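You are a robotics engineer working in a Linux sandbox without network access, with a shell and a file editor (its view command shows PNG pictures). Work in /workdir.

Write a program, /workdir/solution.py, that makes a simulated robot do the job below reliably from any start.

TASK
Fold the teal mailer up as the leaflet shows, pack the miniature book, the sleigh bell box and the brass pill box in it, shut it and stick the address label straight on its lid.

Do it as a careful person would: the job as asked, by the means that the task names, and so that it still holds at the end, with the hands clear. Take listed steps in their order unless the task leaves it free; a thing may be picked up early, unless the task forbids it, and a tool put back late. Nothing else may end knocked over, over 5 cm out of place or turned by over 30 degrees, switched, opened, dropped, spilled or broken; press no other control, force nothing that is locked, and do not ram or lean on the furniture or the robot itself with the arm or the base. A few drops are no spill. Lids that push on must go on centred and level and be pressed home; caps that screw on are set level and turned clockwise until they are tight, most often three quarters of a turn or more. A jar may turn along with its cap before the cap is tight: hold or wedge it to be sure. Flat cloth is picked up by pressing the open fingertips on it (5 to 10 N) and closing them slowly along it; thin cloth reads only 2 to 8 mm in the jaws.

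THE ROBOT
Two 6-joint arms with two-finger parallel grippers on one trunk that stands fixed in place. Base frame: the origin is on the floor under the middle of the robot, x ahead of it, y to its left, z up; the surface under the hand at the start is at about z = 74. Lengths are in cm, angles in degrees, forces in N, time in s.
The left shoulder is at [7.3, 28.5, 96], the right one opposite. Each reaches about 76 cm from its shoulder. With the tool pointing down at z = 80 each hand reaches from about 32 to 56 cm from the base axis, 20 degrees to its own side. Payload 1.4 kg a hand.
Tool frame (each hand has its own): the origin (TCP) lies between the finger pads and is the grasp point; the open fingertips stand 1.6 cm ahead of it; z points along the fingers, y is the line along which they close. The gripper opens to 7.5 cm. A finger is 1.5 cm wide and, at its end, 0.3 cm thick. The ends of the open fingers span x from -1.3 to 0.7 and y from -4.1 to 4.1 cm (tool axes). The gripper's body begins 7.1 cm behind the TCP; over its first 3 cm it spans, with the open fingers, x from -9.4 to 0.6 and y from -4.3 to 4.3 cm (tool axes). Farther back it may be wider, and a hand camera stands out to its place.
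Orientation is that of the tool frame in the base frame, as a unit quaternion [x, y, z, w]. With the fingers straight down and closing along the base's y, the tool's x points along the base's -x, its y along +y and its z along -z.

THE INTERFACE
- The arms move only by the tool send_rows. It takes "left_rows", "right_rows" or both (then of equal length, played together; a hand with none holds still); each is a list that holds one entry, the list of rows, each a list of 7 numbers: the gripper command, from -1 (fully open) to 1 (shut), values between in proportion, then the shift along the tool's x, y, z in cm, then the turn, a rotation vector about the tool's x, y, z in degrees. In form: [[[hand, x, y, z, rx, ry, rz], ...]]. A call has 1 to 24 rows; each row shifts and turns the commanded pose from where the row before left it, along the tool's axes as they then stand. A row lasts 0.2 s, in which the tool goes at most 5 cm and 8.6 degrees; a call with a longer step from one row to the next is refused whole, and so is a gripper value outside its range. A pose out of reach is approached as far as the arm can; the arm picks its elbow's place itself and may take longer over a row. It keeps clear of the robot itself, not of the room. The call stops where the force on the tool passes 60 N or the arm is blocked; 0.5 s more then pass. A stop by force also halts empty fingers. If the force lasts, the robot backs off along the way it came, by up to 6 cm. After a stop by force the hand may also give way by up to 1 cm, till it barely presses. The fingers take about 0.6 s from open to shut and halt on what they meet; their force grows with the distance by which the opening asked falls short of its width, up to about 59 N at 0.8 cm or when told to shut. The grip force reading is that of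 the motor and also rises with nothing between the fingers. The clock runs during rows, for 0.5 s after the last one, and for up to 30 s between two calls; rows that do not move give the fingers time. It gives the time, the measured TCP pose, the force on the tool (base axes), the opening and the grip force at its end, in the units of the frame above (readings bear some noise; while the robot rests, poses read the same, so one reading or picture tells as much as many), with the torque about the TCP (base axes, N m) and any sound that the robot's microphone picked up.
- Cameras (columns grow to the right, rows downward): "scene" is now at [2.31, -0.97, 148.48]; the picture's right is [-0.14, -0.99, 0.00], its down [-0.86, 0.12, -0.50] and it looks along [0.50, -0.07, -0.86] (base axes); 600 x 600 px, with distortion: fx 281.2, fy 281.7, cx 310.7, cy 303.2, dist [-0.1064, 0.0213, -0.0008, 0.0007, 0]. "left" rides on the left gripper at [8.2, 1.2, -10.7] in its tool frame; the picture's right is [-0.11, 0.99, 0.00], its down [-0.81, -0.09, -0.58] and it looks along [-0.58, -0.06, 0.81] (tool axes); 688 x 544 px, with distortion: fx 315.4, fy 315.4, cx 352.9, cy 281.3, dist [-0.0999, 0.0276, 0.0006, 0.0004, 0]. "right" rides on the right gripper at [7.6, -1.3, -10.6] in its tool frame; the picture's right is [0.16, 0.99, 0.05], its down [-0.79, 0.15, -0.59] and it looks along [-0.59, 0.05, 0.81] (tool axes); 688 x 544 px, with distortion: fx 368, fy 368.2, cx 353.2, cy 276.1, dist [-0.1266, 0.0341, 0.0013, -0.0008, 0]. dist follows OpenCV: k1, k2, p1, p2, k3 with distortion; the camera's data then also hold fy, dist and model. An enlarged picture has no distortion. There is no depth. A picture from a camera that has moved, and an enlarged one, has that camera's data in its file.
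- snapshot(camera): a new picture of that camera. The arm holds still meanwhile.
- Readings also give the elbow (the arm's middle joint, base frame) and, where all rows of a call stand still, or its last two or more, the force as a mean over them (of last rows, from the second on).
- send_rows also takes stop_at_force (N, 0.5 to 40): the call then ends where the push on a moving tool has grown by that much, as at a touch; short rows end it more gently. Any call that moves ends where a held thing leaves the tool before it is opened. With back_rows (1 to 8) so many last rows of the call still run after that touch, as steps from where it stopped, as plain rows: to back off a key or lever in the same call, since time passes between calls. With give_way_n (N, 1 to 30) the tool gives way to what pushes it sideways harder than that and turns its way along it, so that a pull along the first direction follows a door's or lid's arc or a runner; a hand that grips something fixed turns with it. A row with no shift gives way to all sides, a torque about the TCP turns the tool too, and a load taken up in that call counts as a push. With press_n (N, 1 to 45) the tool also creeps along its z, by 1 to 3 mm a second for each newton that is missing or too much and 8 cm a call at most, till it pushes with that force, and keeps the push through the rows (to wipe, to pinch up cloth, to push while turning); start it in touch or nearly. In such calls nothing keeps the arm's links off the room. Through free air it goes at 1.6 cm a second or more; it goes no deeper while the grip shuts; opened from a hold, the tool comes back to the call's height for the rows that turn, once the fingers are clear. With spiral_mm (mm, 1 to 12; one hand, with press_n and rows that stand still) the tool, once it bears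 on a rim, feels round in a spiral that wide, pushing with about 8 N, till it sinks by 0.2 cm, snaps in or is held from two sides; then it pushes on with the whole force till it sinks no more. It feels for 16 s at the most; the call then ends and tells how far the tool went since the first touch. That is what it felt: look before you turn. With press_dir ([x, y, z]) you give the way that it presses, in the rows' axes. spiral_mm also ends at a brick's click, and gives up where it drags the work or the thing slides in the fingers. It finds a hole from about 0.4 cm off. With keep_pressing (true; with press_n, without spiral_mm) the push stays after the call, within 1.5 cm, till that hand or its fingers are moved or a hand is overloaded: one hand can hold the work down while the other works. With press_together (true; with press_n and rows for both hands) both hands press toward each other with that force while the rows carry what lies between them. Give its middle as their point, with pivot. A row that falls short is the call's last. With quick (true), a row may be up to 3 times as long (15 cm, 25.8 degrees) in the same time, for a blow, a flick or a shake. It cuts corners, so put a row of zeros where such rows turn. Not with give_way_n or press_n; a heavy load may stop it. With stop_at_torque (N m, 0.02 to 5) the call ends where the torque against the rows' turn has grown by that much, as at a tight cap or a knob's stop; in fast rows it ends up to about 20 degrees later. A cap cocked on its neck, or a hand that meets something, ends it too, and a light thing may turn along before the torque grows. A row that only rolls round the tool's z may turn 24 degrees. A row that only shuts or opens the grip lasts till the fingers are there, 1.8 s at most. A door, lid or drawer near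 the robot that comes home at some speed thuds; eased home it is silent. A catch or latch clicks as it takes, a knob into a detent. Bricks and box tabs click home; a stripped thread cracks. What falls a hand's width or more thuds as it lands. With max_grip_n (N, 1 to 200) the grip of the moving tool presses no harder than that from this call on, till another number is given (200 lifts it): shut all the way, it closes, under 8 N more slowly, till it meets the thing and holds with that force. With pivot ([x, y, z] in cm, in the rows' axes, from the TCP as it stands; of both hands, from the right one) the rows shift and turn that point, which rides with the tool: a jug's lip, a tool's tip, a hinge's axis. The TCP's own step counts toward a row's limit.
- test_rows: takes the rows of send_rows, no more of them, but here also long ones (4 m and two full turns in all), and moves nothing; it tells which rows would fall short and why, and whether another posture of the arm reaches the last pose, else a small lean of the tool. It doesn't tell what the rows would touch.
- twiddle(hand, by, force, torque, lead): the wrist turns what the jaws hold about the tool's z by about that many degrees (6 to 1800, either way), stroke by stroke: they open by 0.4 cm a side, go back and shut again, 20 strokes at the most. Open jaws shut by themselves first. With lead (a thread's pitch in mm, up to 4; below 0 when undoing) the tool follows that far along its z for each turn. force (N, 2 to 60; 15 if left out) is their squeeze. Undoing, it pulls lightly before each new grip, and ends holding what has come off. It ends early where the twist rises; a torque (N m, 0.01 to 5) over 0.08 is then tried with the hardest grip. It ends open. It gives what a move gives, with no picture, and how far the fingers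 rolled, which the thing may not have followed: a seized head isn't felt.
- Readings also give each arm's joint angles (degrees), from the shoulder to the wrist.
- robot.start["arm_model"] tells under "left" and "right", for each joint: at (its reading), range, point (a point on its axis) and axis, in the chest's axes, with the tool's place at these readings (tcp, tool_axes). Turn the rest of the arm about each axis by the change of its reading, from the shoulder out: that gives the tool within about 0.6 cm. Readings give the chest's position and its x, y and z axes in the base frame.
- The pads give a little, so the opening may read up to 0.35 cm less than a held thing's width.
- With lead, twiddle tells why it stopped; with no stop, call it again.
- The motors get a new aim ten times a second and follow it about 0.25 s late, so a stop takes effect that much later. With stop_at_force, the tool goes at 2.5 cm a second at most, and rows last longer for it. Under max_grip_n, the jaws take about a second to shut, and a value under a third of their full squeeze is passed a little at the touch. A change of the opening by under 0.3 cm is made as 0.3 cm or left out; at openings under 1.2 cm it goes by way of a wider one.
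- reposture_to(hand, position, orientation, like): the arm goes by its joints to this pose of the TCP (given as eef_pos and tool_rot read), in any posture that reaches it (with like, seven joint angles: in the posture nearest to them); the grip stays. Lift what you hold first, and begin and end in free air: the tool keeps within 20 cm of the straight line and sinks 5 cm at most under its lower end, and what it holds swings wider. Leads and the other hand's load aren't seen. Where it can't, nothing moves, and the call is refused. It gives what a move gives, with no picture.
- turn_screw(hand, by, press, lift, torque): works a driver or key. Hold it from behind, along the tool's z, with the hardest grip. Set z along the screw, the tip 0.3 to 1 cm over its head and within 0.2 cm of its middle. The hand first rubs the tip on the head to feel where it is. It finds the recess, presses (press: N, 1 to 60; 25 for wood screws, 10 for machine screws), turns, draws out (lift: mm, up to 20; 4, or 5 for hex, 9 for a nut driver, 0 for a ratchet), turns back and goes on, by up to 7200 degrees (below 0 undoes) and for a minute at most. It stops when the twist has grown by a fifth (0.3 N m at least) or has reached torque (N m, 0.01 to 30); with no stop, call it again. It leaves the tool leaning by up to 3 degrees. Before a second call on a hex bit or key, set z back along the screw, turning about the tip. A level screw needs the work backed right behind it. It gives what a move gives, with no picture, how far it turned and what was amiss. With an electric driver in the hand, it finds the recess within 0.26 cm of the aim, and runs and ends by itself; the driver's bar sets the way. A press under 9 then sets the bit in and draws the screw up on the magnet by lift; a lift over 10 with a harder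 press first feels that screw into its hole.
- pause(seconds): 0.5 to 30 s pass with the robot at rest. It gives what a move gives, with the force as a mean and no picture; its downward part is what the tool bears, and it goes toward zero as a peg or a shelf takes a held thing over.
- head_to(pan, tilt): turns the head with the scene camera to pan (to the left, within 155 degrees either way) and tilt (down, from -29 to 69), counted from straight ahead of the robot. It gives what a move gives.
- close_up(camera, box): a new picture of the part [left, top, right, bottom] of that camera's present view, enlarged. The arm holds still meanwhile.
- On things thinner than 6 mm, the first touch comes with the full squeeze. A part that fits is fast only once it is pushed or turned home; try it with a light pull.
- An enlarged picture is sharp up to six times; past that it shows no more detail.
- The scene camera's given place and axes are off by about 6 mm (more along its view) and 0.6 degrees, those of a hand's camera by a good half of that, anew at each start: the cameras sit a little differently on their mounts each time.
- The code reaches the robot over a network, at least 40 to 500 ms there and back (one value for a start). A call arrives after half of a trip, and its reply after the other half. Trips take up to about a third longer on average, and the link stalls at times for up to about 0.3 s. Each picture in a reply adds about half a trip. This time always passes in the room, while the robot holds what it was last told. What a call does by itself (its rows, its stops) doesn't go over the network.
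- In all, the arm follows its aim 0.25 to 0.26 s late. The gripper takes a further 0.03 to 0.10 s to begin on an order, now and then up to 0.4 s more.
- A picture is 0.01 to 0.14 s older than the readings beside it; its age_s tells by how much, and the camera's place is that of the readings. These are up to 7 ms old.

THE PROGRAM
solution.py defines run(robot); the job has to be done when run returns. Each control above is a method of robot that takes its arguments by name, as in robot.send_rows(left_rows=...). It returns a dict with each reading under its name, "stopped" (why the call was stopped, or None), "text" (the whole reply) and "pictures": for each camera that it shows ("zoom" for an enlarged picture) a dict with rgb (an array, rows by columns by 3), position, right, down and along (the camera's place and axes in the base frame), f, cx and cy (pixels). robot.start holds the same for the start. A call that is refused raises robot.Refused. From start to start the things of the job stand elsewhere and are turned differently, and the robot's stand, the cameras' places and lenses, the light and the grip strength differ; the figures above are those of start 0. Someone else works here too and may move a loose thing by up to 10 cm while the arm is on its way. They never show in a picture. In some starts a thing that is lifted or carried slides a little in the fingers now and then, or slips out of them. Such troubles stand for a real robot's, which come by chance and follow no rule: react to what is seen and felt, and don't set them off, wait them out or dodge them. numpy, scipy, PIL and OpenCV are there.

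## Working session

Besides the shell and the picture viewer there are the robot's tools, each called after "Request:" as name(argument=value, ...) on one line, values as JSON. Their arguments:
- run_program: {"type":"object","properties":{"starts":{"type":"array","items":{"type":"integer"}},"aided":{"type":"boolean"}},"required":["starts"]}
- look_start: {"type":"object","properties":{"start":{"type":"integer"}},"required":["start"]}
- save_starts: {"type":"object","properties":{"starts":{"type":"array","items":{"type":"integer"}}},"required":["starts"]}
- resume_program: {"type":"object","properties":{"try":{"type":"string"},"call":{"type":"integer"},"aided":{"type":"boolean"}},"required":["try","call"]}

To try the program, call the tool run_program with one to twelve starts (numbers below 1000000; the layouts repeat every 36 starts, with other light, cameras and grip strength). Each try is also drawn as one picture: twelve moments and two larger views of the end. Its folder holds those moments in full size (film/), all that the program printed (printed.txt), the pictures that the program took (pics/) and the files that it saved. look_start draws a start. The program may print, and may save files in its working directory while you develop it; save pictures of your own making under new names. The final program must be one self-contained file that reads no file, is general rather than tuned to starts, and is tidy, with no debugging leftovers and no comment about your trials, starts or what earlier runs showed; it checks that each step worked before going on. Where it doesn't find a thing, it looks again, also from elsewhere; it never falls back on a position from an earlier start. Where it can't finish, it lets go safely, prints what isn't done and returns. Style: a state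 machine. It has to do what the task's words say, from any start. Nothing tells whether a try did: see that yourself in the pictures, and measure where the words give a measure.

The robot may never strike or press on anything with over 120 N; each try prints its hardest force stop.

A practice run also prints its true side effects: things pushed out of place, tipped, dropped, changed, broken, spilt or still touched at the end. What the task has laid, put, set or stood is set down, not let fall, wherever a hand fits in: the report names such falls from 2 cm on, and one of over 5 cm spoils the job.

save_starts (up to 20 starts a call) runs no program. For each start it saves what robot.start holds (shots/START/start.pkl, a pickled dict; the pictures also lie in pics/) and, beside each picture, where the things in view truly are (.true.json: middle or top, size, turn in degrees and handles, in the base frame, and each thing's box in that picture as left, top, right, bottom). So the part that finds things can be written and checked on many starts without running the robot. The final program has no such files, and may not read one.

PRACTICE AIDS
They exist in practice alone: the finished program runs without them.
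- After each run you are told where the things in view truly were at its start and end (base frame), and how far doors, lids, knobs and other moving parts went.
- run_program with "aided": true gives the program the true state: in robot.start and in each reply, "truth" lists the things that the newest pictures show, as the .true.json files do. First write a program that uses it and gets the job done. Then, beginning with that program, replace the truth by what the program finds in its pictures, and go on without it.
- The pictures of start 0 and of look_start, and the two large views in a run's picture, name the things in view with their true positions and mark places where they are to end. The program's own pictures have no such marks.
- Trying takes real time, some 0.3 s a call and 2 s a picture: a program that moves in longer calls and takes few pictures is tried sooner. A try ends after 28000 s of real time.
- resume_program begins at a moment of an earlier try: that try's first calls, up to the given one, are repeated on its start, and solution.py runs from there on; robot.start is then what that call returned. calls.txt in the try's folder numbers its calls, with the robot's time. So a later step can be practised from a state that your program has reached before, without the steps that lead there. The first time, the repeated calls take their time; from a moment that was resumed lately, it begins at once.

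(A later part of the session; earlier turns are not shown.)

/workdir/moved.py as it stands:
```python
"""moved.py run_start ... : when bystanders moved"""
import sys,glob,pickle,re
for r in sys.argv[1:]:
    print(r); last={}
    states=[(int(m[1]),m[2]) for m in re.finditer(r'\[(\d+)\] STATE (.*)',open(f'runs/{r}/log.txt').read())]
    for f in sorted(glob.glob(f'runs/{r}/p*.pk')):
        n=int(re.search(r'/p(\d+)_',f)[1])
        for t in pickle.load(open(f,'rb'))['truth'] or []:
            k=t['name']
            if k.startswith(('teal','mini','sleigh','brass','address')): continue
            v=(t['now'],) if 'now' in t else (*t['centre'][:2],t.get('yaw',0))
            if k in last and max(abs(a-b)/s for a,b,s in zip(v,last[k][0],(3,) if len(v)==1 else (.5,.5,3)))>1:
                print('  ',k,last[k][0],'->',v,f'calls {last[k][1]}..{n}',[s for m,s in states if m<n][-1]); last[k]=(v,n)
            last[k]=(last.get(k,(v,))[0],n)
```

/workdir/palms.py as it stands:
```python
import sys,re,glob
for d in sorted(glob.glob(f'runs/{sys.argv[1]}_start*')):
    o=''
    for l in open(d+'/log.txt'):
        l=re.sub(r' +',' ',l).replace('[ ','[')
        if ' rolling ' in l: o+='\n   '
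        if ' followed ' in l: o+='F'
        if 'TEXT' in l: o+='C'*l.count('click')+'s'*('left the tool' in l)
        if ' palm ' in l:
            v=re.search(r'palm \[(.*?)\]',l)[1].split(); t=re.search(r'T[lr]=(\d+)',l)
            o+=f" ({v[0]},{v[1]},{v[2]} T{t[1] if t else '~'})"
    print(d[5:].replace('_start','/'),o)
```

```bash
cd /workdir && python3 palms.py 119 2>&1 | head -60; python3 moved.py 119_start25 2>&1 | head -40
```

```text
119/0 
    (9.6,-3.7,6.4 T69)CC (10.,-4.2,6.1 T~)
   CCs (-9.3,-4.3,6.7 T~)
119/10 
   s (9.6,-4.1,6.4 T79)CC (9.7,-4.1,6.2 T~)
   s (-9.9,-3.9,6.2 T71)CCs (-9.9,-3.9,6.1 T81)
119/11 
   s (9.5,-4.5,5.9 T69)s (9.4,-4.3,5.9 T70)ssCC (10.3,-4.8,5.7 T~)
   FCC (-9.7,-4.1,6.1 T~)
119/12 
   
   s (9.7,-5.6,6.2 T64)s (9.5,-4.5,5.9 T76)CC (9.5,-4.5,5.8 T~)
   CC (-9.9,-3.7,6.4 T80)
119/13 
   CC (9.5,-4.7,5.6 T~)
   CCs (-9.6,-3.8,6.9 T~)
119/16 
   s (9.8,-4.5,6.5 T68) (9.8,-4.3,6.4 T70)CC (9.7,-4.3,6.2 T~)
   CC (-9.8,-4.7,6. T83)
119/2 
   s (9.8,-4.5,6.3 T71) (9.8,-4.2,6.3 T69) (9.8,-4.2,6.3 T70)s (9.7,-4.2,6.2 T70) (9.8,-4.2,6.2 T71) (9.8,-4.1,6.2 T69) (9.8,-4.1,6.2 T69) (9.9,-4.2,6.3 T70)
   CCs (9.6,-4.2,6.1 T82)
   FCC (-9.9,-3.8,6.1 T82)
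119/25 
    (9.7,-4.4,6.2 T71) (9.7,-4.2,6.2 T71) (9.6,-4.2,6.2 T71) (9.6,-4.1,6.1 T70) (9.6,-4.,6.2 T69) (9.6,-4.1,6.2 T69)s (9.7,-4.1,6.2 T71) (9.7,-4.1,6.1 T70)
   CCs (9.6,-4.2,6. T80)
   s (-9.8,-4.,6.2 T78)CCs (-9.8,-4.1,6.2 T80)s
119/26 
   Fs (9.,-4.4,6.8 T69) (8.9,-4.,6.2 T69) (9.1,-4.2,6.2 T69) (9.1,-4.1,6.1 T70) (9.3,-4.5,6.2 T73)CC (9.3,-4.2,6.1 T81)
   FCC (-9.9,-4.8,6.2 T80)
119/30 
119/7 
    (9.4,-4.5,6.3 T70)s (9.4,-4.4,6.3 T69)CC (9.4,-4.2,6. T~)ss
   FCC (-10.1,-4.5,6.8 T~)
119/9 
   CC (9.9,-3.9,5.9 T~)
   CC (-9.8,-4.1,6.5 T81)
119_start25
   order tray (41.4, -33.1, -166.0) -> (42.1, -33.6, -165.0) calls 588..591 pack the sleigh bell box 
   mailing carton back flap (4.0,) -> (20.3,) calls 656..679 fold the left wing 
```

```bash
cd /workdir && cat src/g_0hand.py
```

```text
def sided(side, outward, back, heading=90.0):
    """A hand's orientation in the mailer's frame, given for the right hand and mirrored for the left."""
    return hand((side * outward, back), 90 + side * (heading - 90))


def pointing(wrist, bulge):
    """The orientation with the wrist in one direction from the fingertips and the bulge toward another."""
    z = -unit(wrist)
    x = -unit(bulge - z * (z @ bulge))
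    return np.c_[x, np.cross(z, x), z]


def fingertip(R, toward, opening):
    """The inner corner of the finger that lies farther along a direction."""
    return TIP + np.sign(R[:, 1] @ toward) * opening / 2 * Y


class Crease:
    """Places and directions about one panel's crease, in the mailer's frame."""

    def __init__(self, name, angles, along):
        parent, point, outward, _ = PANELS[name]
        place = folded(angles)[parent]
        self.centre = apply(place, np.array([*point, CARD / 2]) + along * np.abs(np.cross(outward, Z)))
        self.flat, self.up = place[:3, :3] @ outward, place[:3, 2]

    def out(self, angle):
        return polar(1, angle) @ [self.flat, self.up]

    def at(self, angle, radius, lift=0.0):
        return self.centre + radius * self.out(angle) + lift * self.out(angle + 90)


def flipped(room):
    return [(-x, *rest) for x, *rest in room]


# Free space that the hands need beside the mailer, as balls (x, y, z, radius) in its frame.
ROOM_FOR_BACK = [(-25, y, 4, 1.5) for y in (-5, 4)] + [(-34, 0, 10.4, 2.8), (-32, -3, 18, 5), (23, 7, 4.5, 2.6)]
ROOM_FOR_EARS = [(-24, y, 7, 4) for y in (-14, -6, 6, 11)] + [(-19, 11, 9, 4)]
ROOM_FOR_FLAP = [(26, y, 1, 1.2) for y in (-2, 2)] + [(32, y, 7, 3.7) for y in (-12, -6, 0, 8)] + [(-24, 4, 15, 4.5)]
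ROOM_FOR_PACKING = [(19, y, 1, 3) for y in (-6, 0, 6, 12)]
ROOM_FOR_LID = [(-27, y, 12.5, 3) for y in (2, 8, 14)] + [(-16, y, 3, 3) for y in (-6, 0, 6)]
# Nooks in the blank's edge that take a fingertip: x, y, z and the direction in which each opens.
NOOKS = {s: [(s * x, y, 0, 90 + s * (way - 90)) for x, y, way in
             ((15.7, -6.85, -45), (11.2, 12.65, 22), (15.7, 6.85, 45), (9.5, 23.5, 37))] for s in (-1, 1)}
NOOK_PAIRS = [(NOOKS[-1][1], NOOKS[1][1])] + [(NOOKS[s][0], other) for s in (-1, 1) for other in NOOKS[-s][1:]]


class Handling(Bench):
    """Ways to hold the mailer and to move it about."""

    def station(self, point, R, opening=None, push=(0, 0, 0), spot=TIP):
        """A station that is given in the mailer's frame."""
        return Station(self.mailer.T @ tip_at(point, R, spot), opening, self.mailer.T[:3, :3] @ push)

    def pin(self, arm, point, R, opening=0.0, force=26.0):
        """Presses the mailer onto the table with a hand's fingertips."""
        point = np.array([*point, CARD][:3])
        R = max((turn(X, -lean) @ R for lean in range(0, 16, 3)),
                key=lambda R: min(arm.camera_room(self.station(point, R, push=-force * Z)), 1.2))
        for _ in range(3):
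            place = self.mailer.T
            self.swing({arm: self.station(point + 6 * Z - 4 * R[:, 2], R, opening)})
            self.look(slide=1.0)
            if apart(place, self.mailer.T)[0] < 1.5:
                break
        self.sight(arm)
        self.rig.move({arm: [self.station(point + 1.5 * Z, R)]})
        self.rig.move({arm: [self.station(point - 0.5 * Z, R)]}, 3)
        for load in (8, force):
            self.feel(f'pin before {load}', arm)
            self.rig.move({arm: [self.station(point - 0.65 * Z, R, push=-load * Z)]}, 4)
            if apart(arm.pose() @ pose(p=TIP), arm.aim @ pose(p=TIP))[0] > 2.2:
                raise Trouble("the fingertips slip off the mailer")
        self.feel('pinned', arm)

    def withdraw(self, *sides):
        """Takes hands to rest one after the other, first lifting one that pins the mailer."""
        for arm in map(self.arms.get, sides):
            if arm.push[2] < 0:
                self.rig.move({arm: [pose(p=shift) @ arm.aim for shift in (0.6 * Z, 2 * Z, 7 * Z - 4 * arm.aim[:3, 2])]})
            self.rest(arm)

    def shut(self, arm, stations, force, speed=10.0):
        """Shuts a hand along stations with a limited force; gives the opening once the fingers stand still."""
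        self.rig.move({arm: stations + stations[-1:] * 4}, speed, max_grip_n=force)
        for _ in range(4):
            before = arm.opening
            self.rig.move({arm: stations[-1:] * 3})
            log('shut', before, arm.opening)
            if before - arm.opening < 0.06:
                break
        return arm.opening

    def work(self, arm, stations, speed):
        """Moves one hand while the other, which pins the mailer, leans against half of its push."""
        other = self.arms[-arm.side]
        braces = [Station(other.aim, None, np.r_[-0.5 * np.asarray(push)[:2], other.push[2]]) for _, _, push in stations]
        self.rig.move({arm: stations, other: braces}, speed)

    def steer(self, arm, stations, speed, lowest=0.0):
        """Works along stations down to a height, adding to each push most of what held the hand back before."""
        extra = np.zeros(3)
        for T, opening, push in stations:
            self.work(arm, [Station(T, opening, push + extra)], speed)
            self.peek(f'steer {(arm.pose() - arm.aim)[:3, 3].round(1)}', arm)
            if arm.pose()[2, 3] < lowest:
                break
            extra = np.clip(extra + 0.7 * (arm.pushing() - arm.push), -5, 5)

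    def clearance(self, room):
        """A function that tells for a place by how much the mailer and the room beside it run into things."""
        places = np.array([*folded(self.mailer.angles).values()])
        rim = [(*apply(places[k], point), 1.8) for point, k in zip(RIM[::5], RIM_PANEL[::5]) if math.hypot(*point[:2]) > 10]
        balls = np.array(rim + list(room))
        weights = np.repeat([2.0, 1.0], [len(rim), len(room)])
        pillars = [(Boxes([(frame, np.vstack([corners + 99 * Z, corners - 99 * Z]))]),
                    apply(frame, corners)[:, 2].max() - self.table) for frame, corners in self.fixtures.values()]

        def crowding(T):
            overlap = weights * np.max([np.minimum(balls[:, 3] - pillar.gaps(apply(T, balls[:, :3])), 4 * (top + balls[:, 3] - balls[:, 2]))
                              for pillar, top in pillars], axis=0)
            return sum(part.max(initial=0) ** 2 for part in (overlap[balls[:, 0] > 0], overlap[balls[:, 0] <= 0]))

        return crowding

    def best_place(self, ideal, room, yaws=(0,), nearer=0.0):
        """The place near an ideal one that leaves the most room."""
        crowding = self.clearance(room)

        def shifted(x, y, yaw):
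            return twist([x, y, 0, 0, 0, yaw], ideal[:3, 3]) @ ideal

        return shifted(*min(product((-nearer, 0, 1, 2, 3), range(-20, 23), yaws),
                            key=lambda move: crowding(shifted(*move)) + np.square(np.divide(move, (3, 18, 6))).sum()))

    def plan_drag(self, goal, pairs):
        """Chooses a pair of holds, and for each hand the most upright orientation that has room."""
        places = [self.mailer.T, goal]
        obstacles, halfway = [self.obstacles(place=place) for place in places], between(*places, 0.5)

        def hooks(arm, hold, line):
            swivel = math.degrees(math.atan2(*(apply(halfway, hold[:3]) - arm.kinematics.base)[1::-1]))
            for heading, lean in product(range(-90, 91, 30), (-12, 0, 8, 16, 24, 32)):
                R = turn(Z, swivel) @ hand((-lean, 0), heading)
                merit = min(1.5, np.linalg.norm(line) / 2 - np.abs(unit(line) @ R) @ (10.7, 4, 0))
                if merit > 0:
                    merit = min(merit, *(arm.room(tip_at(apply(place, hold[:3] + lift * Z), R), around)
                                         for place, around in zip(places, obstacles) for lift in (0, 5)))
                    yield merit - 0.03 * abs(lean) - 0.2 * abs(unit(line) @ R[:, 0]), (hold, R)

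        plans = []
        for rank, pair in enumerate(pairs):
            holds = sorted(np.array(pair), key=lambda hold: -apply(halfway, hold[:3])[1])
            line = halfway[:3, :3] @ (holds[0] - holds[1])[:3]
            if unit(line)[1] > 0.55:
                merits, chosen = zip(*(max(hooks(arm, hold, line), key=lambda found: found[0])
                                       for arm, hold in zip(self.arms.values(), holds)))
                plans.append((min(merits) + unit(line)[1] - 0.3 * (rank > 0), dict(zip(self.arms.values(), chosen))))
        if not plans:
            raise Trouble("the mailer offers no hold for both hands")
        log('plan', *[(round(float(m), 1), *[(*h[:2].tolist(), round(math.degrees(math.acos(-R[2, 2] * .999999)))) for h, R in p.values()]) for m, p in sorted(plans, key=lambda p: -p[0])[:1]])
        return max(plans, key=lambda plan: plan[0])[1]

    def drag(self, goal, pairs, squeeze=0.0):
        """Slides the mailer to a place between both hands' fingertips, which skim the table without rubbing on it."""
        start, hooks = self.mailer.T, self.plan_drag(goal, pairs)
        lifts = dict.fromkeys(hooks, 0.0)

        def on(arm, share, out=0.0, lift=0.0, down=0.0):
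            (hold, R), T = hooks[arm], between(start, goal, share)
            outward, lowest = T[:3, :3] @ turn(Z, hold[3]) @ X, TIP - np.clip(3 * R[2], -1, 1) * (0.4, 0.2, 0)
            return Station(tip_at(apply(T, hold[:3]) + out * outward + (lift + lifts[arm]) * Z, R, lowest),
                           0.0, -down * Z - squeeze * (out == 0) * outward)

        def both(steps, speed):
            self.rig.move({arm: [on(arm, *step) for step in steps] for arm in hooks}, speed)

        self.swing({arm: on(arm, 0, 1.5, 6) for arm in hooks})
        both([(0, 1.5, 1.2)], 10)
        both([(0, 1.5, 0), (0, 1.5, -0.4, 1.0)], 2)
        levels = {arm: arm.pose()[2, 3] + 0.05 for arm in hooks}
        lifts.update({arm: levels[arm] - on(arm, 0).pose[2, 3] for arm in hooks})
        log('touch', np.array([*lifts.values()]))
        travel = 0.1 + max(apart(on(arm, 0).pose, on(arm, 1).pose)[0] for arm in hooks)
        shares = np.linspace(0, 1 + 0.3 / travel, math.ceil(travel / 1.5) + 1)
        for step in [(0, 1.5), *zip(shares), (shares[-1],)]:
            both([step], 3)
            log('skim', *[np.r_[(arm.pose() - arm.aim)[:2, 3], arm.pose()[2, 3] - levels[arm], lifts[arm]] for arm in hooks])
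            for arm in hooks:
                height = arm.pose()[2, 3] - levels[arm]
                if np.linalg.norm((arm.aim - arm.pose())[:2, 3]) > 0.7:
                    lifts[arm] += 0.1
                    levels[arm] += max(height, 0)
                elif height > 0.13:
                    lifts[arm] -= height - 0.07
        both([(1, 0.6), (1, 1.0, 1.0)], 3)
        both([(1, 1.5, 7)], 12)
        self.mailer.T = goal
        self.rest(*hooks)
        self.look(slide=3)
        log('dragged', goal[:2, 3], rotvec(goal)[2], truth_text())

    def work_place(self, nearest, span, room):
        """A place nearby, within a span from right to left if it can be, where the mailer faces the robot."""
        self.look()
        x, y = np.clip(apply(self.mailer.T, 5 * Y)[:2] - (5, 0), (nearest, span[0]), (43, span[1]))
        goal = self.best_place(pose(turn(Z, -90), (x, y, self.table)), room, range(-9, 10, 3), x - nearest)
        log('goal', goal[:2, 3], rotvec(goal)[2])
        return goal

    def lies_at(self, goal, slack=1.0):
        return np.divide(apart(self.mailer.T, goal), (1.3, 3.5)).max() < slack

    def place_blank(self):
        """Turns the blank to face the robot, stroke by stroke, and slides it to where it has room."""
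        if self.mailer.angles["front"] > 60:
            return self.slide_box((-3, 5), ROOM_FOR_BACK)
        goal, slack = self.work_place(39.5, (-3, 5), ROOM_FOR_BACK), 1.0
        for _ in range(8):
            if self.lies_at(goal, slack):
                return True
            step, askew = goal, apart(self.mailer.T, goal)[1]
            if askew > 40:
                middle = pose(p=5 * Y)
                step = self.best_place(between(self.mailer.T @ middle, goal @ middle, 1 / math.ceil(askew / 40)) @ inv(middle), [])
            elif self.lies_at(goal, 4):
                slack += 0.5
            self.drag(step, NOOK_PAIRS)
        return False
```

```bash
cd /workdir && cat src/g_fold.py
```

```text
class Folding(Handling):
    """The steps that turn the blank into an open box."""

    def pry_wing(self, thrust):
        """Bends the lid's right wing up by the friction of a fingertip on its edge, easing the thrust as it rises."""
        arm, crease, R = self.rig.right, Crease(("wing", 1), {}, 19.6), turn(Y, 8) @ hand((0, -28), 78)
        spot, angle = fingertip(R, X, 5.5), max(self.mailer.angles["wing", 1], 0)

        def edge(out, up, inward=0.0, down=0.0):
            return self.station(crease.at(0, WING + out, up - CARD), R, 5.5, -inward * X - down * Z, spot)

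        def lifted(a, out=0.0, inward=0.0, up=0.0):
            return self.station(hinge + (WING + out) * crease.out(a), R, 5.5, up * crease.out(a + 90) - inward * crease.out(a), spot)

        def fingertip_now():
            return apply(inv(self.mailer.T) @ arm.pose(), spot)

        self.swing({arm: edge(1.0, 4.0)})
        self.work(arm, [edge(0.9, 0.45), edge(0.8, 0, 0, 1)], 3)
        self.work(arm, [edge(-0.2, 0, 2.5, down) for down in (1, 1, 1, 2)], 1.5)
        self.work(arm, [edge(-0.2, 0, thrust - 1, down) for down in (3.5, 3.5, 2, 1)], 3)
        self.feel('pushed', arm)
        hinge, up = fingertip_now() - WING * crease.out(angle), 0.5
        for _ in range(18):
            self.work(arm, [lifted(angle + 4, 0, np.interp(angle, (14, 26), (thrust, 5.5)), up)] * 2, 3)
            chord = fingertip_now() - hinge
            self.feel(f'up {up:.1f} {angle:.0f}', arm)
            if abs(np.linalg.norm(chord) - WING) > 0.8:
                break
            before, angle = angle, math.degrees(math.atan2(chord[2], chord[0]))
            up += 0.6 * (angle - before < 6)
            if angle > 44:
                break
        self.peek(f'pry {angle:.0f}', arm)
        self.work(arm, [edge(-0.8, 3.0, 1.5), edge(0.7, 3.6), edge(1.0, 6.0)], 4)

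    def lift_wing(self):
        """Leaves the lid's right wing raised far enough for the fingers to take hold of it."""
        wing = ("wing", 1)
        self.look({"front": (0, 100), "back": (0, 100), wing: (-10, 110)})
        if self.mailer.angles["back"] < 10 and self.mailer.angles[wing] < 15:
            self.pin(self.rig.left, (-5, 17), hand((-25, -28), 75))
            for thrust in (9.5, 11.0, 12.0, 12.0):
                self.pry_wing(thrust if self.mailer.angles[wing] < 4 else 5.5)
                self.look({wing: (0, 110)}, arms=[self.rig.right])
                if self.mailer.angles[wing] >= 15:
                    break
            self.withdraw(-1)
        return self.mailer.angles["back"] >= 10 or self.mailer.angles[wing] >= 15

    def swerved(self, point, R):
        """An orientation of the right hand at a point, turned clockwise as far as its joints need."""
        return max((turn(Z, -swerve) @ R for swerve in range(0, 25, 3)),
                   key=lambda R: min(self.rig.right.joints_for(self.station(point, R).pose)[1], 8))

    def on_wing(self, back, depth=2.3, opening=0.0, push=0.0, tip=0.0):
        """The right hand's station on the lid's wing, with the blank tipped up about its front crease."""
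        wing, skew = (np.interp(back + tip, (0, 30, 60, 90, 115, 140), row)
                      for row in ((29, 27, 20, 10, -6, -26 - 6 * self.attempt), (-15, -12, -2, 10, 17, 22)))
        places = folded({"back": back, "lid": 3 * push, ("wing", 1): wing + tip / 10})
        point = apply(places["wing", 1], (14.05 - depth, 18.6, CARD / 2))
        R = self.swerved(point, places["wing", 1][:3, :3] @ pointing(turn(Z, skew) @ X, Y))
        tipped = about(-HALF_WIDE * Y, X, tip)
        return self.station(apply(tipped, point), tipped[:3, :3] @ R, opening, push * (tipped @ places["lid"])[:3, 2])

    def pinch_wing(self, back):
        arm, wing = self.rig.right, ("wing", 1)
        slope = max(np.interp(back, (0, 60), (30, 12)), self.mailer.angles[wing] - 12)
        edge = Crease(wing, self.mailer.angles, 18.1).at(self.mailer.angles[wing], WING, -0.55 - 0.8 * (back > 10))
        wrist = turn(Z, np.interp(back, (20, 90), (-15, 10))) @ X
        R = self.swerved(edge, turn(X, back) @ turn(Y, -slope) @ pointing(wrist, Y))

        def near(depth, opening):
            return self.station(edge + depth * R[:, 2], R, opening, spot=fingertip(R, turn(X, back) @ -Z, opening))

        self.swing({arm: near(-3, 3.0)})
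        self.work(arm, [near(-1, 3.0), near(2.2, 3.0)], 3)
        if self.shut(arm, [near(2.2, 1.2), self.on_wing(back)], 18, 2) < 0.1:
            raise Trouble("the fingers miss the lid's wing")

    def release_wing(self, back):
        self.rig.move({self.rig.right: [self.on_wing(back, opening=2.5)] * 4 + [self.on_wing(back, -3, 2.5)]}, 6, max_grip_n=200)

    def crease_front(self):
        """Pins the front wall and tips the rest of the blank up by the wing, which leaves the wall a little raised."""
        arm = self.rig.right
        if self.mailer.angles["front"] < 14:
            self.pin(self.rig.left, (-3, -7.8), hand((-22, -10), 30), force=22)
            self.pinch_wing(0)
            top = 42 + 4 * self.attempt
            self.work(arm, [self.on_wing(7 * share, push=1.3 * share, tip=tip)
                            for share, tip in ((0.5, 6), (1, 14), (1, 24), (1, 33), (1, top))], 5)
            self.peek('tipped', arm)
            self.rig.wait(3)
            self.work(arm, [self.on_wing(3, tip=30), self.on_wing(0, tip=20)], 5)
            self.withdraw(-1)
            self.rig.move({arm: [self.on_wing(0, tip=tip) for tip in (10, 0)]}, 5)
            self.release_wing(0)
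            self.withdraw(1)
            self.look({"front": (0, 60), ("wing", 1): (15, 40)}, 3)
        return self.mailer.angles["front"] >= 12

    def raise_front(self):
        arm, start = self.rig.right, self.mailer.angles["front"]
        crease, R = Crease("front", {}, 2.5), hand((20, -16), 180)

        def on(a, gap=0.0, push=0.0):
            shaft, overlap = max(a, 74), np.interp(a, (70, 130), (2.1, 1.1))
            point = crease.at(a, 6.24) - overlap * crease.out(shaft) - 0.35 * crease.out(shaft + 90) - gap * Y
            return self.station(np.r_[point[:2], max(point[2], 0.3)], R, 0.0, push * crease.out(max(a + 90, 140)))

        if start <= 68:
            self.pin(self.rig.left, (1, 4.5), hand((-40, -3), 75), force=24)
            self.swing({arm: raised(on(start, 1.5), 4)})
            self.work(arm, [on(start, 1.2), on(start)], 4)
            self.work(arm, [on(a, push=5.5 + 0.5 * self.attempt) for a in np.linspace(start + 3, 141, 11)], 3)
            self.peek('over', arm)
            self.rig.wait(15)
            self.work(arm, [on(a) for a in range(140, 59, -20)] + [backed(on(60), 5)], 6)
            self.withdraw(1, -1)
            self.look({"front": (0, 110)})
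        return self.mailer.angles["front"] > 68

    def back_stands(self):
        """Whether the back wall is up, and the lid's wing flat enough to let the side flap by."""
        return self.mailer.angles["back"] > 64 and self.mailer.angles["wing", 1] < 13 + 2 * self.attempt

    def raise_back(self):
        arm, back = self.rig.right, max(self.mailer.angles["back"], 0)
        if self.back_stands():
            return True
        self.pin(self.rig.left, (-4, -1), hand((-25, -22), 85))
        self.pinch_wing(back)
        self.work(arm, [self.on_wing(max(angle, back), push=2.6) for angle in (8, 20, 30, 45, 60, 78)], 5)
        self.peek(78, arm)
        self.work(arm, [self.on_wing(60, push=1), self.on_wing(max(42, back))], 5)
        self.mailer.angles.update({"back": max(42, back), ("wing", 1): 19})
        self.withdraw(-1)
        self.pin(self.rig.left, (-21.8, -0.6), hand((-17, 0), 0), OPEN, 30)
        self.work(arm, [self.on_wing(max(angle, back), push=2.3) for angle in (55, 70, 85, 100, 115, 128, 139)], 5)
        self.peek(139, arm)
        self.rig.wait(12)
        self.work(arm, [self.on_wing(angle) for angle in (130, 115, 100, 85)], 6)
        self.release_wing(85)
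        self.mailer.angles["back"] = 78
        self.withdraw(1, -1)
        self.look({"front": (50, 110), "back": (0, 110), ("wing", 1): (-20, 40)}, 3)
        return self.back_stands()

    def push_ear(self, ear, over):
        """Swings an ear to an angle, holds it there and lets it spring back."""
        (kind, s), arm, start = ear, self.arms[ear[1]], self.mailer.angles[ear]
        front = kind == "front ear"
        crease = Crease(ear, self.mailer.angles, -7.0 if front else 7.0)
        fixtures = Boxes(self.fixtures.values())
        wing = Boxes([box for name, *box in zip(NAMES, self.mailer.places(), OUTLINES) if name == ("wing", s)])
        usual, last = ((40, -12, 98), (55, -8, 120)) if front else ((35, 5, 93), (50, -33, 53))
        dodges = block((40,), (-12, -7, -2, 3), (98,)) if front else block((22, 35), range(-35, 6, 10), (0, 45, 93, 120))

        def leaning(first, angle, gap=0.0, force=0.0, beyond=0.0):
            R = sided(s, *(np.interp(angle, (0, 160), pair) for pair in zip(first, last)))
            radius = np.interp(angle, (0, 90, 150), (3.5, 3.8, 4.3)) + beyond
            point = crease.at(angle, radius, -0.6 - gap * (1.1 + 0.05 * abs(first[1] - usual[1])))
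            return self.station(point, R, 0.0, force * crease.out(angle + 90))

        def merit(first):
            stations = raised(leaning(first, start, 1, beyond=3), 3), leaning(first, start, 1), backed(leaning(first, 70), 7)
            rooms = [min(arm.room(T, fixtures), 4 * arm.room(T, wing) + 2.5) for T, _, _ in stations]
            return min(2.5, *rooms) - np.abs(first - usual) @ (0.015, 0.015, 0.003)

        dodge = max(dodges, key=merit)
        on = partial(leaning, dodge)
        self.swing({arm: raised(on(start, 1, beyond=3), 3)})
        self.work(arm, [on(start, 1), on(start)], 6)
        self.work(arm, [on(angle, force=1.6) for angle in np.linspace(start + 12, over, 8)], 4)
        self.peek(f'ear {dodge} {merit(dodge):.1f}', arm)
        self.rig.wait(5)
        self.work(arm, [on(angle) for angle in np.linspace(over - 15, 70, 4)] + [backed(on(70), 7)], 7)

    def fold_ears(self, s):
        ears = {("front ear", s): 156, ("back ear", s): 162}
        self.look(dict.fromkeys(ears, (-10, 130)))
        loose = [ear for ear in ears if self.mailer.angles[ear] < 84]
        if loose:
            self.slide_box((-7, 7), ROOM_FOR_EARS if s < 0 else flipped(ROOM_FOR_EARS))
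            self.pin(self.arms[-s], (-2.5 * s, -1), sided(-s, 0, -25), 5.0)
            for ear in loose:
                self.push_ear(ear, ears[ear] + 3 * self.attempt)
                self.mailer.angles[ear] = 92
            self.withdraw(s, -s)
            self.look({"front": (40, 100), "back": (40, 100), **dict.fromkeys(ears, (0, 130))})
        return all(self.mailer.angles[ear] >= 84 - 2 * self.attempt for ear in ears)

    def behind_flap(self, s, angle, radius=10.3, force=0.0):
        """The shut fingertips' station on a circle about a side flap's lowest crease."""
        crease, R = Crease(("outer", s), {}, -0.3), sided(s, np.interp(angle, (20, 110), (38, 20)), -22)
        return self.station(crease.at(angle, radius), R, 0.0, force * crease.out(angle + 90))

    def look_at_side(self, s):
        self.look({} if s in self.seated else {("outer", s): (0, 92), ("top", s): (0, 100), ("inner", s): (0, 110)})

    def curl(self, s):
        return self.mailer.angles["top", s] + self.mailer.angles["inner", s]

    def raise_flap(self, s):
        """Tips the box up by its front wall, gets the other hand's fingertips under a side flap and bends that up."""
        arm, holder = self.arms[s], self.arms[-s]

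        def on(angle, radius=10.3, force=0.0):
            return self.behind_flap(s, angle, radius / 2 if self.curl(s) > 70 else radius, force)

        self.look_at_side(s)
        if self.mailer.angles["outer", s] < 25:
            self.grip_front(-s)
            self.swing({arm: on(20, 16.5)})
            self.rig.move({holder: [self.on_front(-s, tip=4.5)] * 3, arm: [on(15, 15.5), on(3, 14.2), on(4, 12.0)]}, 4)
            self.peek('under', arm)
            self.rig.move({holder: [self.on_front(-s, tip=4.5), self.on_front(-s, down=6.0)],
                           arm: [on(12, 11.0, 0.5), on(25, force=1.5)]}, 3)
            self.work(arm, [on(angle, force=1.5) for angle in (35, 50, 65, 80, 92)], 4)
            self.peek('bent', arm)
            self.work(arm, [on(70), on(45), on(25, 15)], 8)
            self.release_front(-s)
            self.withdraw(s)
            self.look_at_side(s)
        return self.mailer.angles["outer", s] >= 25

    def press_ears(self, s):
        """Stands the front and back walls upright by pressing the fingers' flanks down on the two ears of one side."""
        arm, walls, place = self.arms[s], ("front", "back"), self.mailer.T
        creases = [*walls, *((wall + " ear", s) for wall in walls)]

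        def spots(angles, along):
            places = folded(dict(zip(creases, angles)))
            x, y = np.array([12.42, 11.76]) + along * np.array([2.48, -1.36])
            return [apply(places[ear], (s * x, way * y, CARD / 2)) for ear, way in zip(creases[2:], (-1, 1))]

        def on(angles, force=0.0, lift=0.0, shift=0.0):
            near, far = spots(angles, along)
            R = turn(np.cross(Y, unit(far - near)), math.degrees(1)) @ sided(s, 45, 0, 0)
            return self.station((near + far) / 2 + (shift, 0, lift - 0.025 * force), R, np.linalg.norm(far - near) - 0.25, -force * Z, FLANK)

        start, goal = np.array([self.mailer.angles[name] for name in creases]), np.array([88.0, 88.0, 91.0, 91.0])
        along = next((t for t in np.arange(0.3, 1, 0.02) if np.linalg.norm(np.subtract(*spots(start, t))) < 7.6), 1.0)
        force, shift = 17.0, 0.0
        self.swing({arm: on(start, lift=7)})
        self.rig.move({arm: [on(start, lift=1.0)]})
        self.rig.move({arm: [on(start + share * (goal - start), share * force) for share in np.linspace(0, 1, 9)]}, 2)
        for tolerance in (3, 4, 5, 7):
            self.peek(f'pressed {force:.0f} {shift:.1f}', arm)
            self.look(dict.fromkeys(walls, (50, 100)), arms=self.arms.values())
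            lack = 88 - np.array([self.mailer.angles[wall] for wall in walls])
            if apart(place, self.mailer.T)[0] > 1.6 or np.abs(lack).max() > 15:
                break
            if np.abs(lack).max() < tolerance:
                return
            goal[:2], force = np.minimum(goal[:2] + 0.7 * lack, 95), min(force + 1.2 * lack.mean(), 26)
            shift += (inv(place) @ (on(goal, force).pose - arm.pose()))[0, 3]
            self.rig.move({arm: [on(goal, force, shift=shift)] * 5}, 2)
        raise Trouble("the front and back walls do not stand upright")

    def roll_side(self, s):
        """Stands a side wall up and rolls its inner half over the ears, while the other hand holds the mailer."""
        arm, holder, self.rig.clicks = self.arms[s], self.arms[-s], 0

        def rolling(angle, lean, gap=9.0):
            top, radius = min(angle - 12, 90), np.interp(angle, (62, 85, 102, 135, 150), (3.6, 2.4, 2.0, 3.0, 4.2))
            roll = Crease(("inner", s), {("outer", s): 89, ("top", s): top}, -0.3)
            push = 13 / (radius + 0.3) * roll.out(angle - top + 90) * [angle < 90, 1, 1] - (gap < 1) * 2.0 * s * X
            point, R = roll.at(angle - top, radius, -0.15), sided(s, lean, -25)
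            opening = min(OPEN, (HALF_LONG + CARD / 2 + gap - s * point[0]) / math.cos(math.radians(lean)))
            return self.station(point, R, opening, push, fingertip(R, -s * X, opening))

        def gathering(angle, force=0.0):
            crease, R = Crease(("outer", s), {}, -0.3), sided(s, np.interp(angle, (40, 89), (45, 18)), -25)
            return self.station(crease.at(angle, 5.0, -0.2), R, OPEN, force * crease.out(angle + 90), fingertip(R, s * X, OPEN))

        def pinching(opening, lean, down=0.0):
            R = sided(s, -lean, -25)
            return self.station((10.1 * s, -0.3, 1.1), R, opening, 0.1 * lean * s * X - down * Z, fingertip(R, s * X, max(opening, 1.1)))

        def palming(lift, opening, force=0.0):
            return self.station((EAR_X * s, -3.3, 6.7 + lift - 0.02 * force), sided(s, 0, -46), opening, -force * Z, PALM)

        start = self.mailer.angles["outer", s]
        if self.curl(s) > 70:
            self.swing({arm: raised(backed(gathering(start - 20), 4), 4)})
            self.work(arm, [gathering(start - 20), gathering(start - 5)], 6)
            self.work(arm, [gathering(angle, 2.5) for angle in np.linspace(start + 5, 89, 4)], 3)
        else:
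            self.swing({arm: self.behind_flap(s, start - 15, 13)})
            self.work(arm, [self.behind_flap(s, angle, force=force) for angle, force in np.linspace((start - 10, 0), (108, 1.2), 6)], 4)
            self.work(arm, [rolling(62, 20)], 1.5)
            self.work(arm, [rolling(75, 24), rolling(85, 27), rolling(85, 27, 0)], 3)
        self.peek('rolling', arm)
        for _ in range(3):
            place = self.mailer.T
            self.mailer.angles.update({("top", s): 70, ("inner", s): 20})
            self.look({("outer", s): (60, 92)}, 2.5)
            if apart(place, self.mailer.T)[0] < 0.35:
                break
            braced = Station(pose(p=0.4 * (place - self.mailer.T)[:3, 3]) @ holder.aim, None, holder.push)
            self.rig.move({arm: [rolling(85, 27, 0)], holder: [braced]}, 2)
            self.feel('followed', arm, holder)
        self.work(arm, [rolling(102, 24, 0), rolling(118, 15, 0), rolling(135, 6, 0.1)], 2)
        self.peek('135', arm)
        self.work(arm, [rolling(150, 1, 0.2), *[pinching(3.6, 2, 2.5)] * 3], 2)
        self.peek('low', arm)
        for force in (22, 36, 60):
            self.rig.move({arm: [pinching(0.0, lean, 1) for lean in np.repeat([2, -5, 2], [6, 2, 4])]}, 1, max_grip_n=force)
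            self.peek('squeezed', arm)
            if arm.opening < 1.15:
                break
        if not 0.6 < arm.opening < 1.15:
            raise Trouble("a side wall does not roll over")
        self.mailer.angles.update({"front": 89, "back": 90, ("outer", s): 90, ("top", s): 90, ("inner", s): 90,
                                   ("front ear", s): 90, ("back ear", s): 90})
        self.rig.move({arm: [pinching(1.5, 2)] * 4})
        # The fingers hold the tabs over their slots without clamping the wall, and the palm presses them home.
        for opening, load in ((0.88, 0), (0.88, 7), (0.95, 0), (0.8, 12), (0.8, 0), (0.95, 4), (1.02, 0), (0.7, 7)):
            self.rig.move({arm: [palming(0.8, arm.grip), *[palming(0.8, 1.5)] * 3]}, 2, PALM)
            self.rig.move({arm: [palming(0.8 * (load == 0), gap, load) for gap in np.repeat([1.5, opening], [1, 5])]}, 2, PALM)
            self.peek(f'leaned {opening}', arm)
            self.rig.move({arm: [palming(0, opening, 27)] * 4}, 2, PALM)
            self.peek(f'palm {apply(inv(self.mailer.T) @ arm.pose(), PALM).round(1)}', arm)
            if self.rig.clicks >= 2:
                self.seated.add(s)
                break
        self.rig.move({arm: [palming(0, opening, 3), *[palming(0, 2.5, 3)] * 4, palming(2, 4), palming(8, 4)]}, 5, PALM, max_grip_n=200)
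        self.withdraw(s, -s)
        log('clicks', self.rig.clicks)
        self.look_at_side(s)
        return s in self.seated or self.mailer.angles["outer", s] > 82 and self.curl(s) > 170

    def first_side(self):
        if 1 in self.seated:
            return True
        self.look({(ear, s): (70, 120) for ear in ("front ear", "back ear") for s in (-1, 1)})
        self.look({"front": (40, 100), "back": (40, 100)})
        self.press_ears(-1)
        return self.roll_side(1)

    def second_side(self):
        if -1 in self.seated:
            return True
        self.pin(self.rig.right, (5.5, -0.5), sided(1, 10, -23))
        return self.roll_side(-1)

    def on_front(self, s, opening=0.0, height=3.4, tip=0.0, down=0.0):
        """A hand's station astride the front wall, with the box tipped toward that hand's side."""
        angle, tipped = min(self.mailer.angles["front"], 90), about(20 * s * X, s * Y, tip)
        R = tipped[:3, :3] @ turn(X, 90 - angle) @ sided(s, 20, 0, 180)
        return self.station(apply(tipped, Crease("front", {}, -1.8 * s).at(angle, height)), R, opening, -down * Z)

    def grip_front(self, s):
        arm = self.arms[s]
        self.swing({arm: self.on_front(s, 4.5, 11)})
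        self.rig.move({arm: [self.on_front(s, 4.5)]}, 6)
        if not 0.1 < self.shut(arm, [self.on_front(s)], 22) < 0.8:
            raise Trouble("the fingers miss the front wall")

    def release_front(self, s):
        self.rig.move({self.arms[s]: [self.on_front(s), *[self.on_front(s, 4.0)] * 5, self.on_front(s, 4.0, 11)]}, max_grip_n=200)
        self.withdraw(s)

    def slide_box(self, span, room):
        """Takes the box by its front wall and slides it, facing the robot, to where it has room."""
        goal = self.work_place(40.5, span, room)
        if not self.lies_at(goal, 1.2):
            self.grip_front(1)
            self.mailer.T = goal
            self.rig.move({self.rig.right: [self.on_front(1)] * 4}, 5)
            self.release_front(1)
            self.look()
        return self.lies_at(goal, 2)
```

```bash
cd /workdir && ./ly 119_start30 205 380 260 | grep -v "^$" | head -90
```

```text
[205] 139 Wr=-28 @44.0,12.0,-94 | [11.2 -4.9 7.7] [3.8 -0.7 1.1] 0.26
[212] LOOK [44.1 11.7] -93.6 front=82 back=76 Wr=4 524/549 @44.2,12.0,-93
[213] STATE fold the right ears in 
[214] LOOK [44.1 11.7] -93.6 FEr=-2 BEr=1 521/547 @44.2,12.0,-93
[219] shut 1.65 0.26
[220] shut 0.26 0.26
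[229] sight left 404 383 [0.06 0.16 -0.04] [0. 0.02 -0. ]
[231] pin before 8 | [-2.6 -0.8 0.3] [0.3 1.6 -3.7] 4.96
[232] pin before 26.0 | [-2.6 -0.9 0.2] [0.3 1.4 -11.4] 4.96
[233] pinned | [-2.8 -1.7 -0.6] [-0.1 0.1 -26.1] 4.96
[237] ear [40. -12. 98.] 2.5 front=74 back=73 FEr=152 @44.6,13.2,-90 | [6.1 -4.1 1.5] [-1. -0.8 -0.1] 0.0
[243] ear [35. 5. 45.] 2.4 front=74 back=66 Wr=3 @44.7,13.2,-90 | [5.9 4.9 1.9] [-1. 0.3 -0.3] 0.0
[249] LOOK [44.6 12.9] -90.5 front=74 back=67 FEr=90 BEr=-0 533/552 back:1/4 @44.7,13.2,-90
[250] STATE fold the right ears in 1
[251] LOOK [44.6 12.9] -90.5 FEr=90 BEr=0 533/553 @44.7,13.2,-90
[257] shut 1.71 0.26
[258] shut 0.26 0.26
[267] sight left 424 398 [0.05 0.13 -0. ] [0. 0.02 -0. ]
[269] pin before 8 | [-2.7 -0.7 0.3] [0.4 0.9 -3.3] 4.96
[270] pin before 26.0 | [-2.7 -0.8 0.2] [0.4 1.5 -11.7] 4.96
[271] pinned | [-2.8 -1.7 -0.6] [-0.1 0.3 -26.3] 4.96
[275] ear [35. 5. 45.] 2.4 front=73 back=63 Wr=3 @44.3,13.1,-90 | [6. 5.1 1.8] [-2. 1. -0.7] 0.0
[281] LOOK [44.2 12.8] -90.1 front=73 back=64 FEr=90 BEr=0 532/555 @44.3,13.1,-90
[282] STATE fold the right ears in 2
[283] LOOK [44.2 12.8] -90.1 FEr=90 BEr=1 536/554 @44.3,13.1,-90
[288] sight left 423 406 [0.03 0.11 -0.03] [0. 0.01 -0. ]
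[290] pin before 8 | [-2.7 -0.7 0.3] [0.4 1. -3.2] 4.96
[291] pin before 26.0 | [-2.7 -0.7 0.2] [0.4 1.4 -11.4] 4.96
[292] pinned | [-2.9 -1.6 -0.6] [-0. 0.2 -26. ] 4.96
[296] ear [35. 5. 45.] 2.4 front=73 back=61 Wr=3 @44.7,13.1,-89 | [5.8 5.5 1.7] [-0.2 -0.1 0.3] 0.0
[302] LOOK [44.6 12.8] -89.5 front=73 back=62 FEr=90 BEr=0 537/557 @44.7,13.1,-89
[303] STATE fold the right ears in 3
[304] LOOK [44.6 12.8] -89.5 FEr=90 BEr=0 539/557 @44.7,13.1,-89
[310] shut 1.74 0.26
[311] shut 0.26 0.26
[320] sight left 431 407 [0.04 0.11 -0. ] [0. 0.01 -0. ]
[322] pin before 8 | [-2.7 -0.9 0.4] [0.5 2. -4.4] 4.96
[323] pin before 26.0 | [-2.7 -1. 0.2] [0.5 2. -12.4] 4.96
[324] pinned | [-2.9 -1.8 -0.6] [0. 0.6 -26.7] 4.96
[328] ear [35. 5. 45.] 2.4 front=72 back=62 Wr=3 @44.3,13.2,-89 | [5.6 5.6 1.5] [0.5 -0.2 0.3] 0.0
[334] LOOK [44.2 12.9] -89.2 front=72 back=63 FEr=90 BEr=0 542/562 @44.3,13.2,-89
[335] STATE fold the right ears in 3
[336] LOOK [44.2 12.9] -89.2 FEr=90 BEr=0 538/559 @44.3,13.2,-89
[341] sight left 426 407 [0.01 0.07 0.01] [0. 0.01 0. ]
[343] pin before 8 | [-2.8 -0.8 0.4] [0.5 1.4 -3.8] 4.96
[344] pin before 26.0 | [-2.7 -0.9 0.2] [0.4 1.6 -11.9] 4.96
[345] pinned | [-2.9 -1.7 -0.6] [-0.1 0.4 -26.3] 4.96
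[349] ear [35. 5. 45.] 2.4 front=72 back=60 Wr=3 @44.6,13.2,-88 | [5.7 5.6 1.6] [-0.2 0.1 -0.2] 0.0
[355] LOOK [44.5 12.9] -88.5 front=72 back=61 FEr=90 BEr=0 546/562 back:2/5 @44.6,13.2,-88
[356] STATE fold the right ears in 3
[357] LOOK [44.5 12.9] -88.5 FEr=90 BEr=1 547/562 @44.6,13.2,-88
[362] sight left 429 402 [0.02 0.05 -0.01] [0. 0. -0.]
[364] pin before 8 | [-2.8 -0.8 0.4] [0.4 1.6 -3.9] 4.96
[365] pin before 26.0 | [-2.6 -1. 0.2] [0.5 1.7 -12. ] 4.96
[366] pinned | [-2.9 -1.8 -0.6] [-0.1 0.5 -26.6] 4.96
[370] ear [35. 5. 45.] 2.4 front=72 back=57 Wr=3 @44.9,13.2,-87 | [5.7 5.8 1.5] [-0. 0.1 0.3] 0.0
[376] LOOK [44.8 12.9] -87.7 front=72 back=58 FEr=90 BEr=0 546/570 back:2/5 @44.9,13.2,-87
[378] END cpu 32.29
```

```bash
cd /workdir && ls runs/119_start30 | grep -E "p2(3|4|7)" | head -40; grep -h " ear \[" runs/11[6-9]_start*/log.txt | awk '{print $3,$4,$5}' | sort | uniq -c | sort -rn; sed -n 236,246p runs/119_start30/calls.txt | cut -c1-300
```

```text
p237_s.jpg
p237_s.pk
p243_s.jpg
p243_s.pk
p249_s.jpg
p249_s.pk
p275_s.jpg
p275_s.pk
     41 [ 40. -12.
     27 [35. 5. 93.]
     10 [ 35. -35.
      7 [35. 5. 45.]
      5 [40. 3. 98.]
      5 [40. -7. 98.]
      5 [ 22. -35.
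      3 [22. 5. 45.]
      2 [40. -2. 98.]
      2 [35. -5. 93.]
      2 [ 35. -25.
      1 [35. -5. 45.]
      1 [ 35. 5.
236 437.9 s send_rows
237 438.0 s close_up
238 443.7 s pause
239 446.8 s send_rows
240 449.6 s send_rows
241 451.4 s send_rows
242 455.2 s send_rows
243 455.4 s close_up
244 461.1 s pause
245 464.1 s send_rows
246 467.9 s send_rows
```

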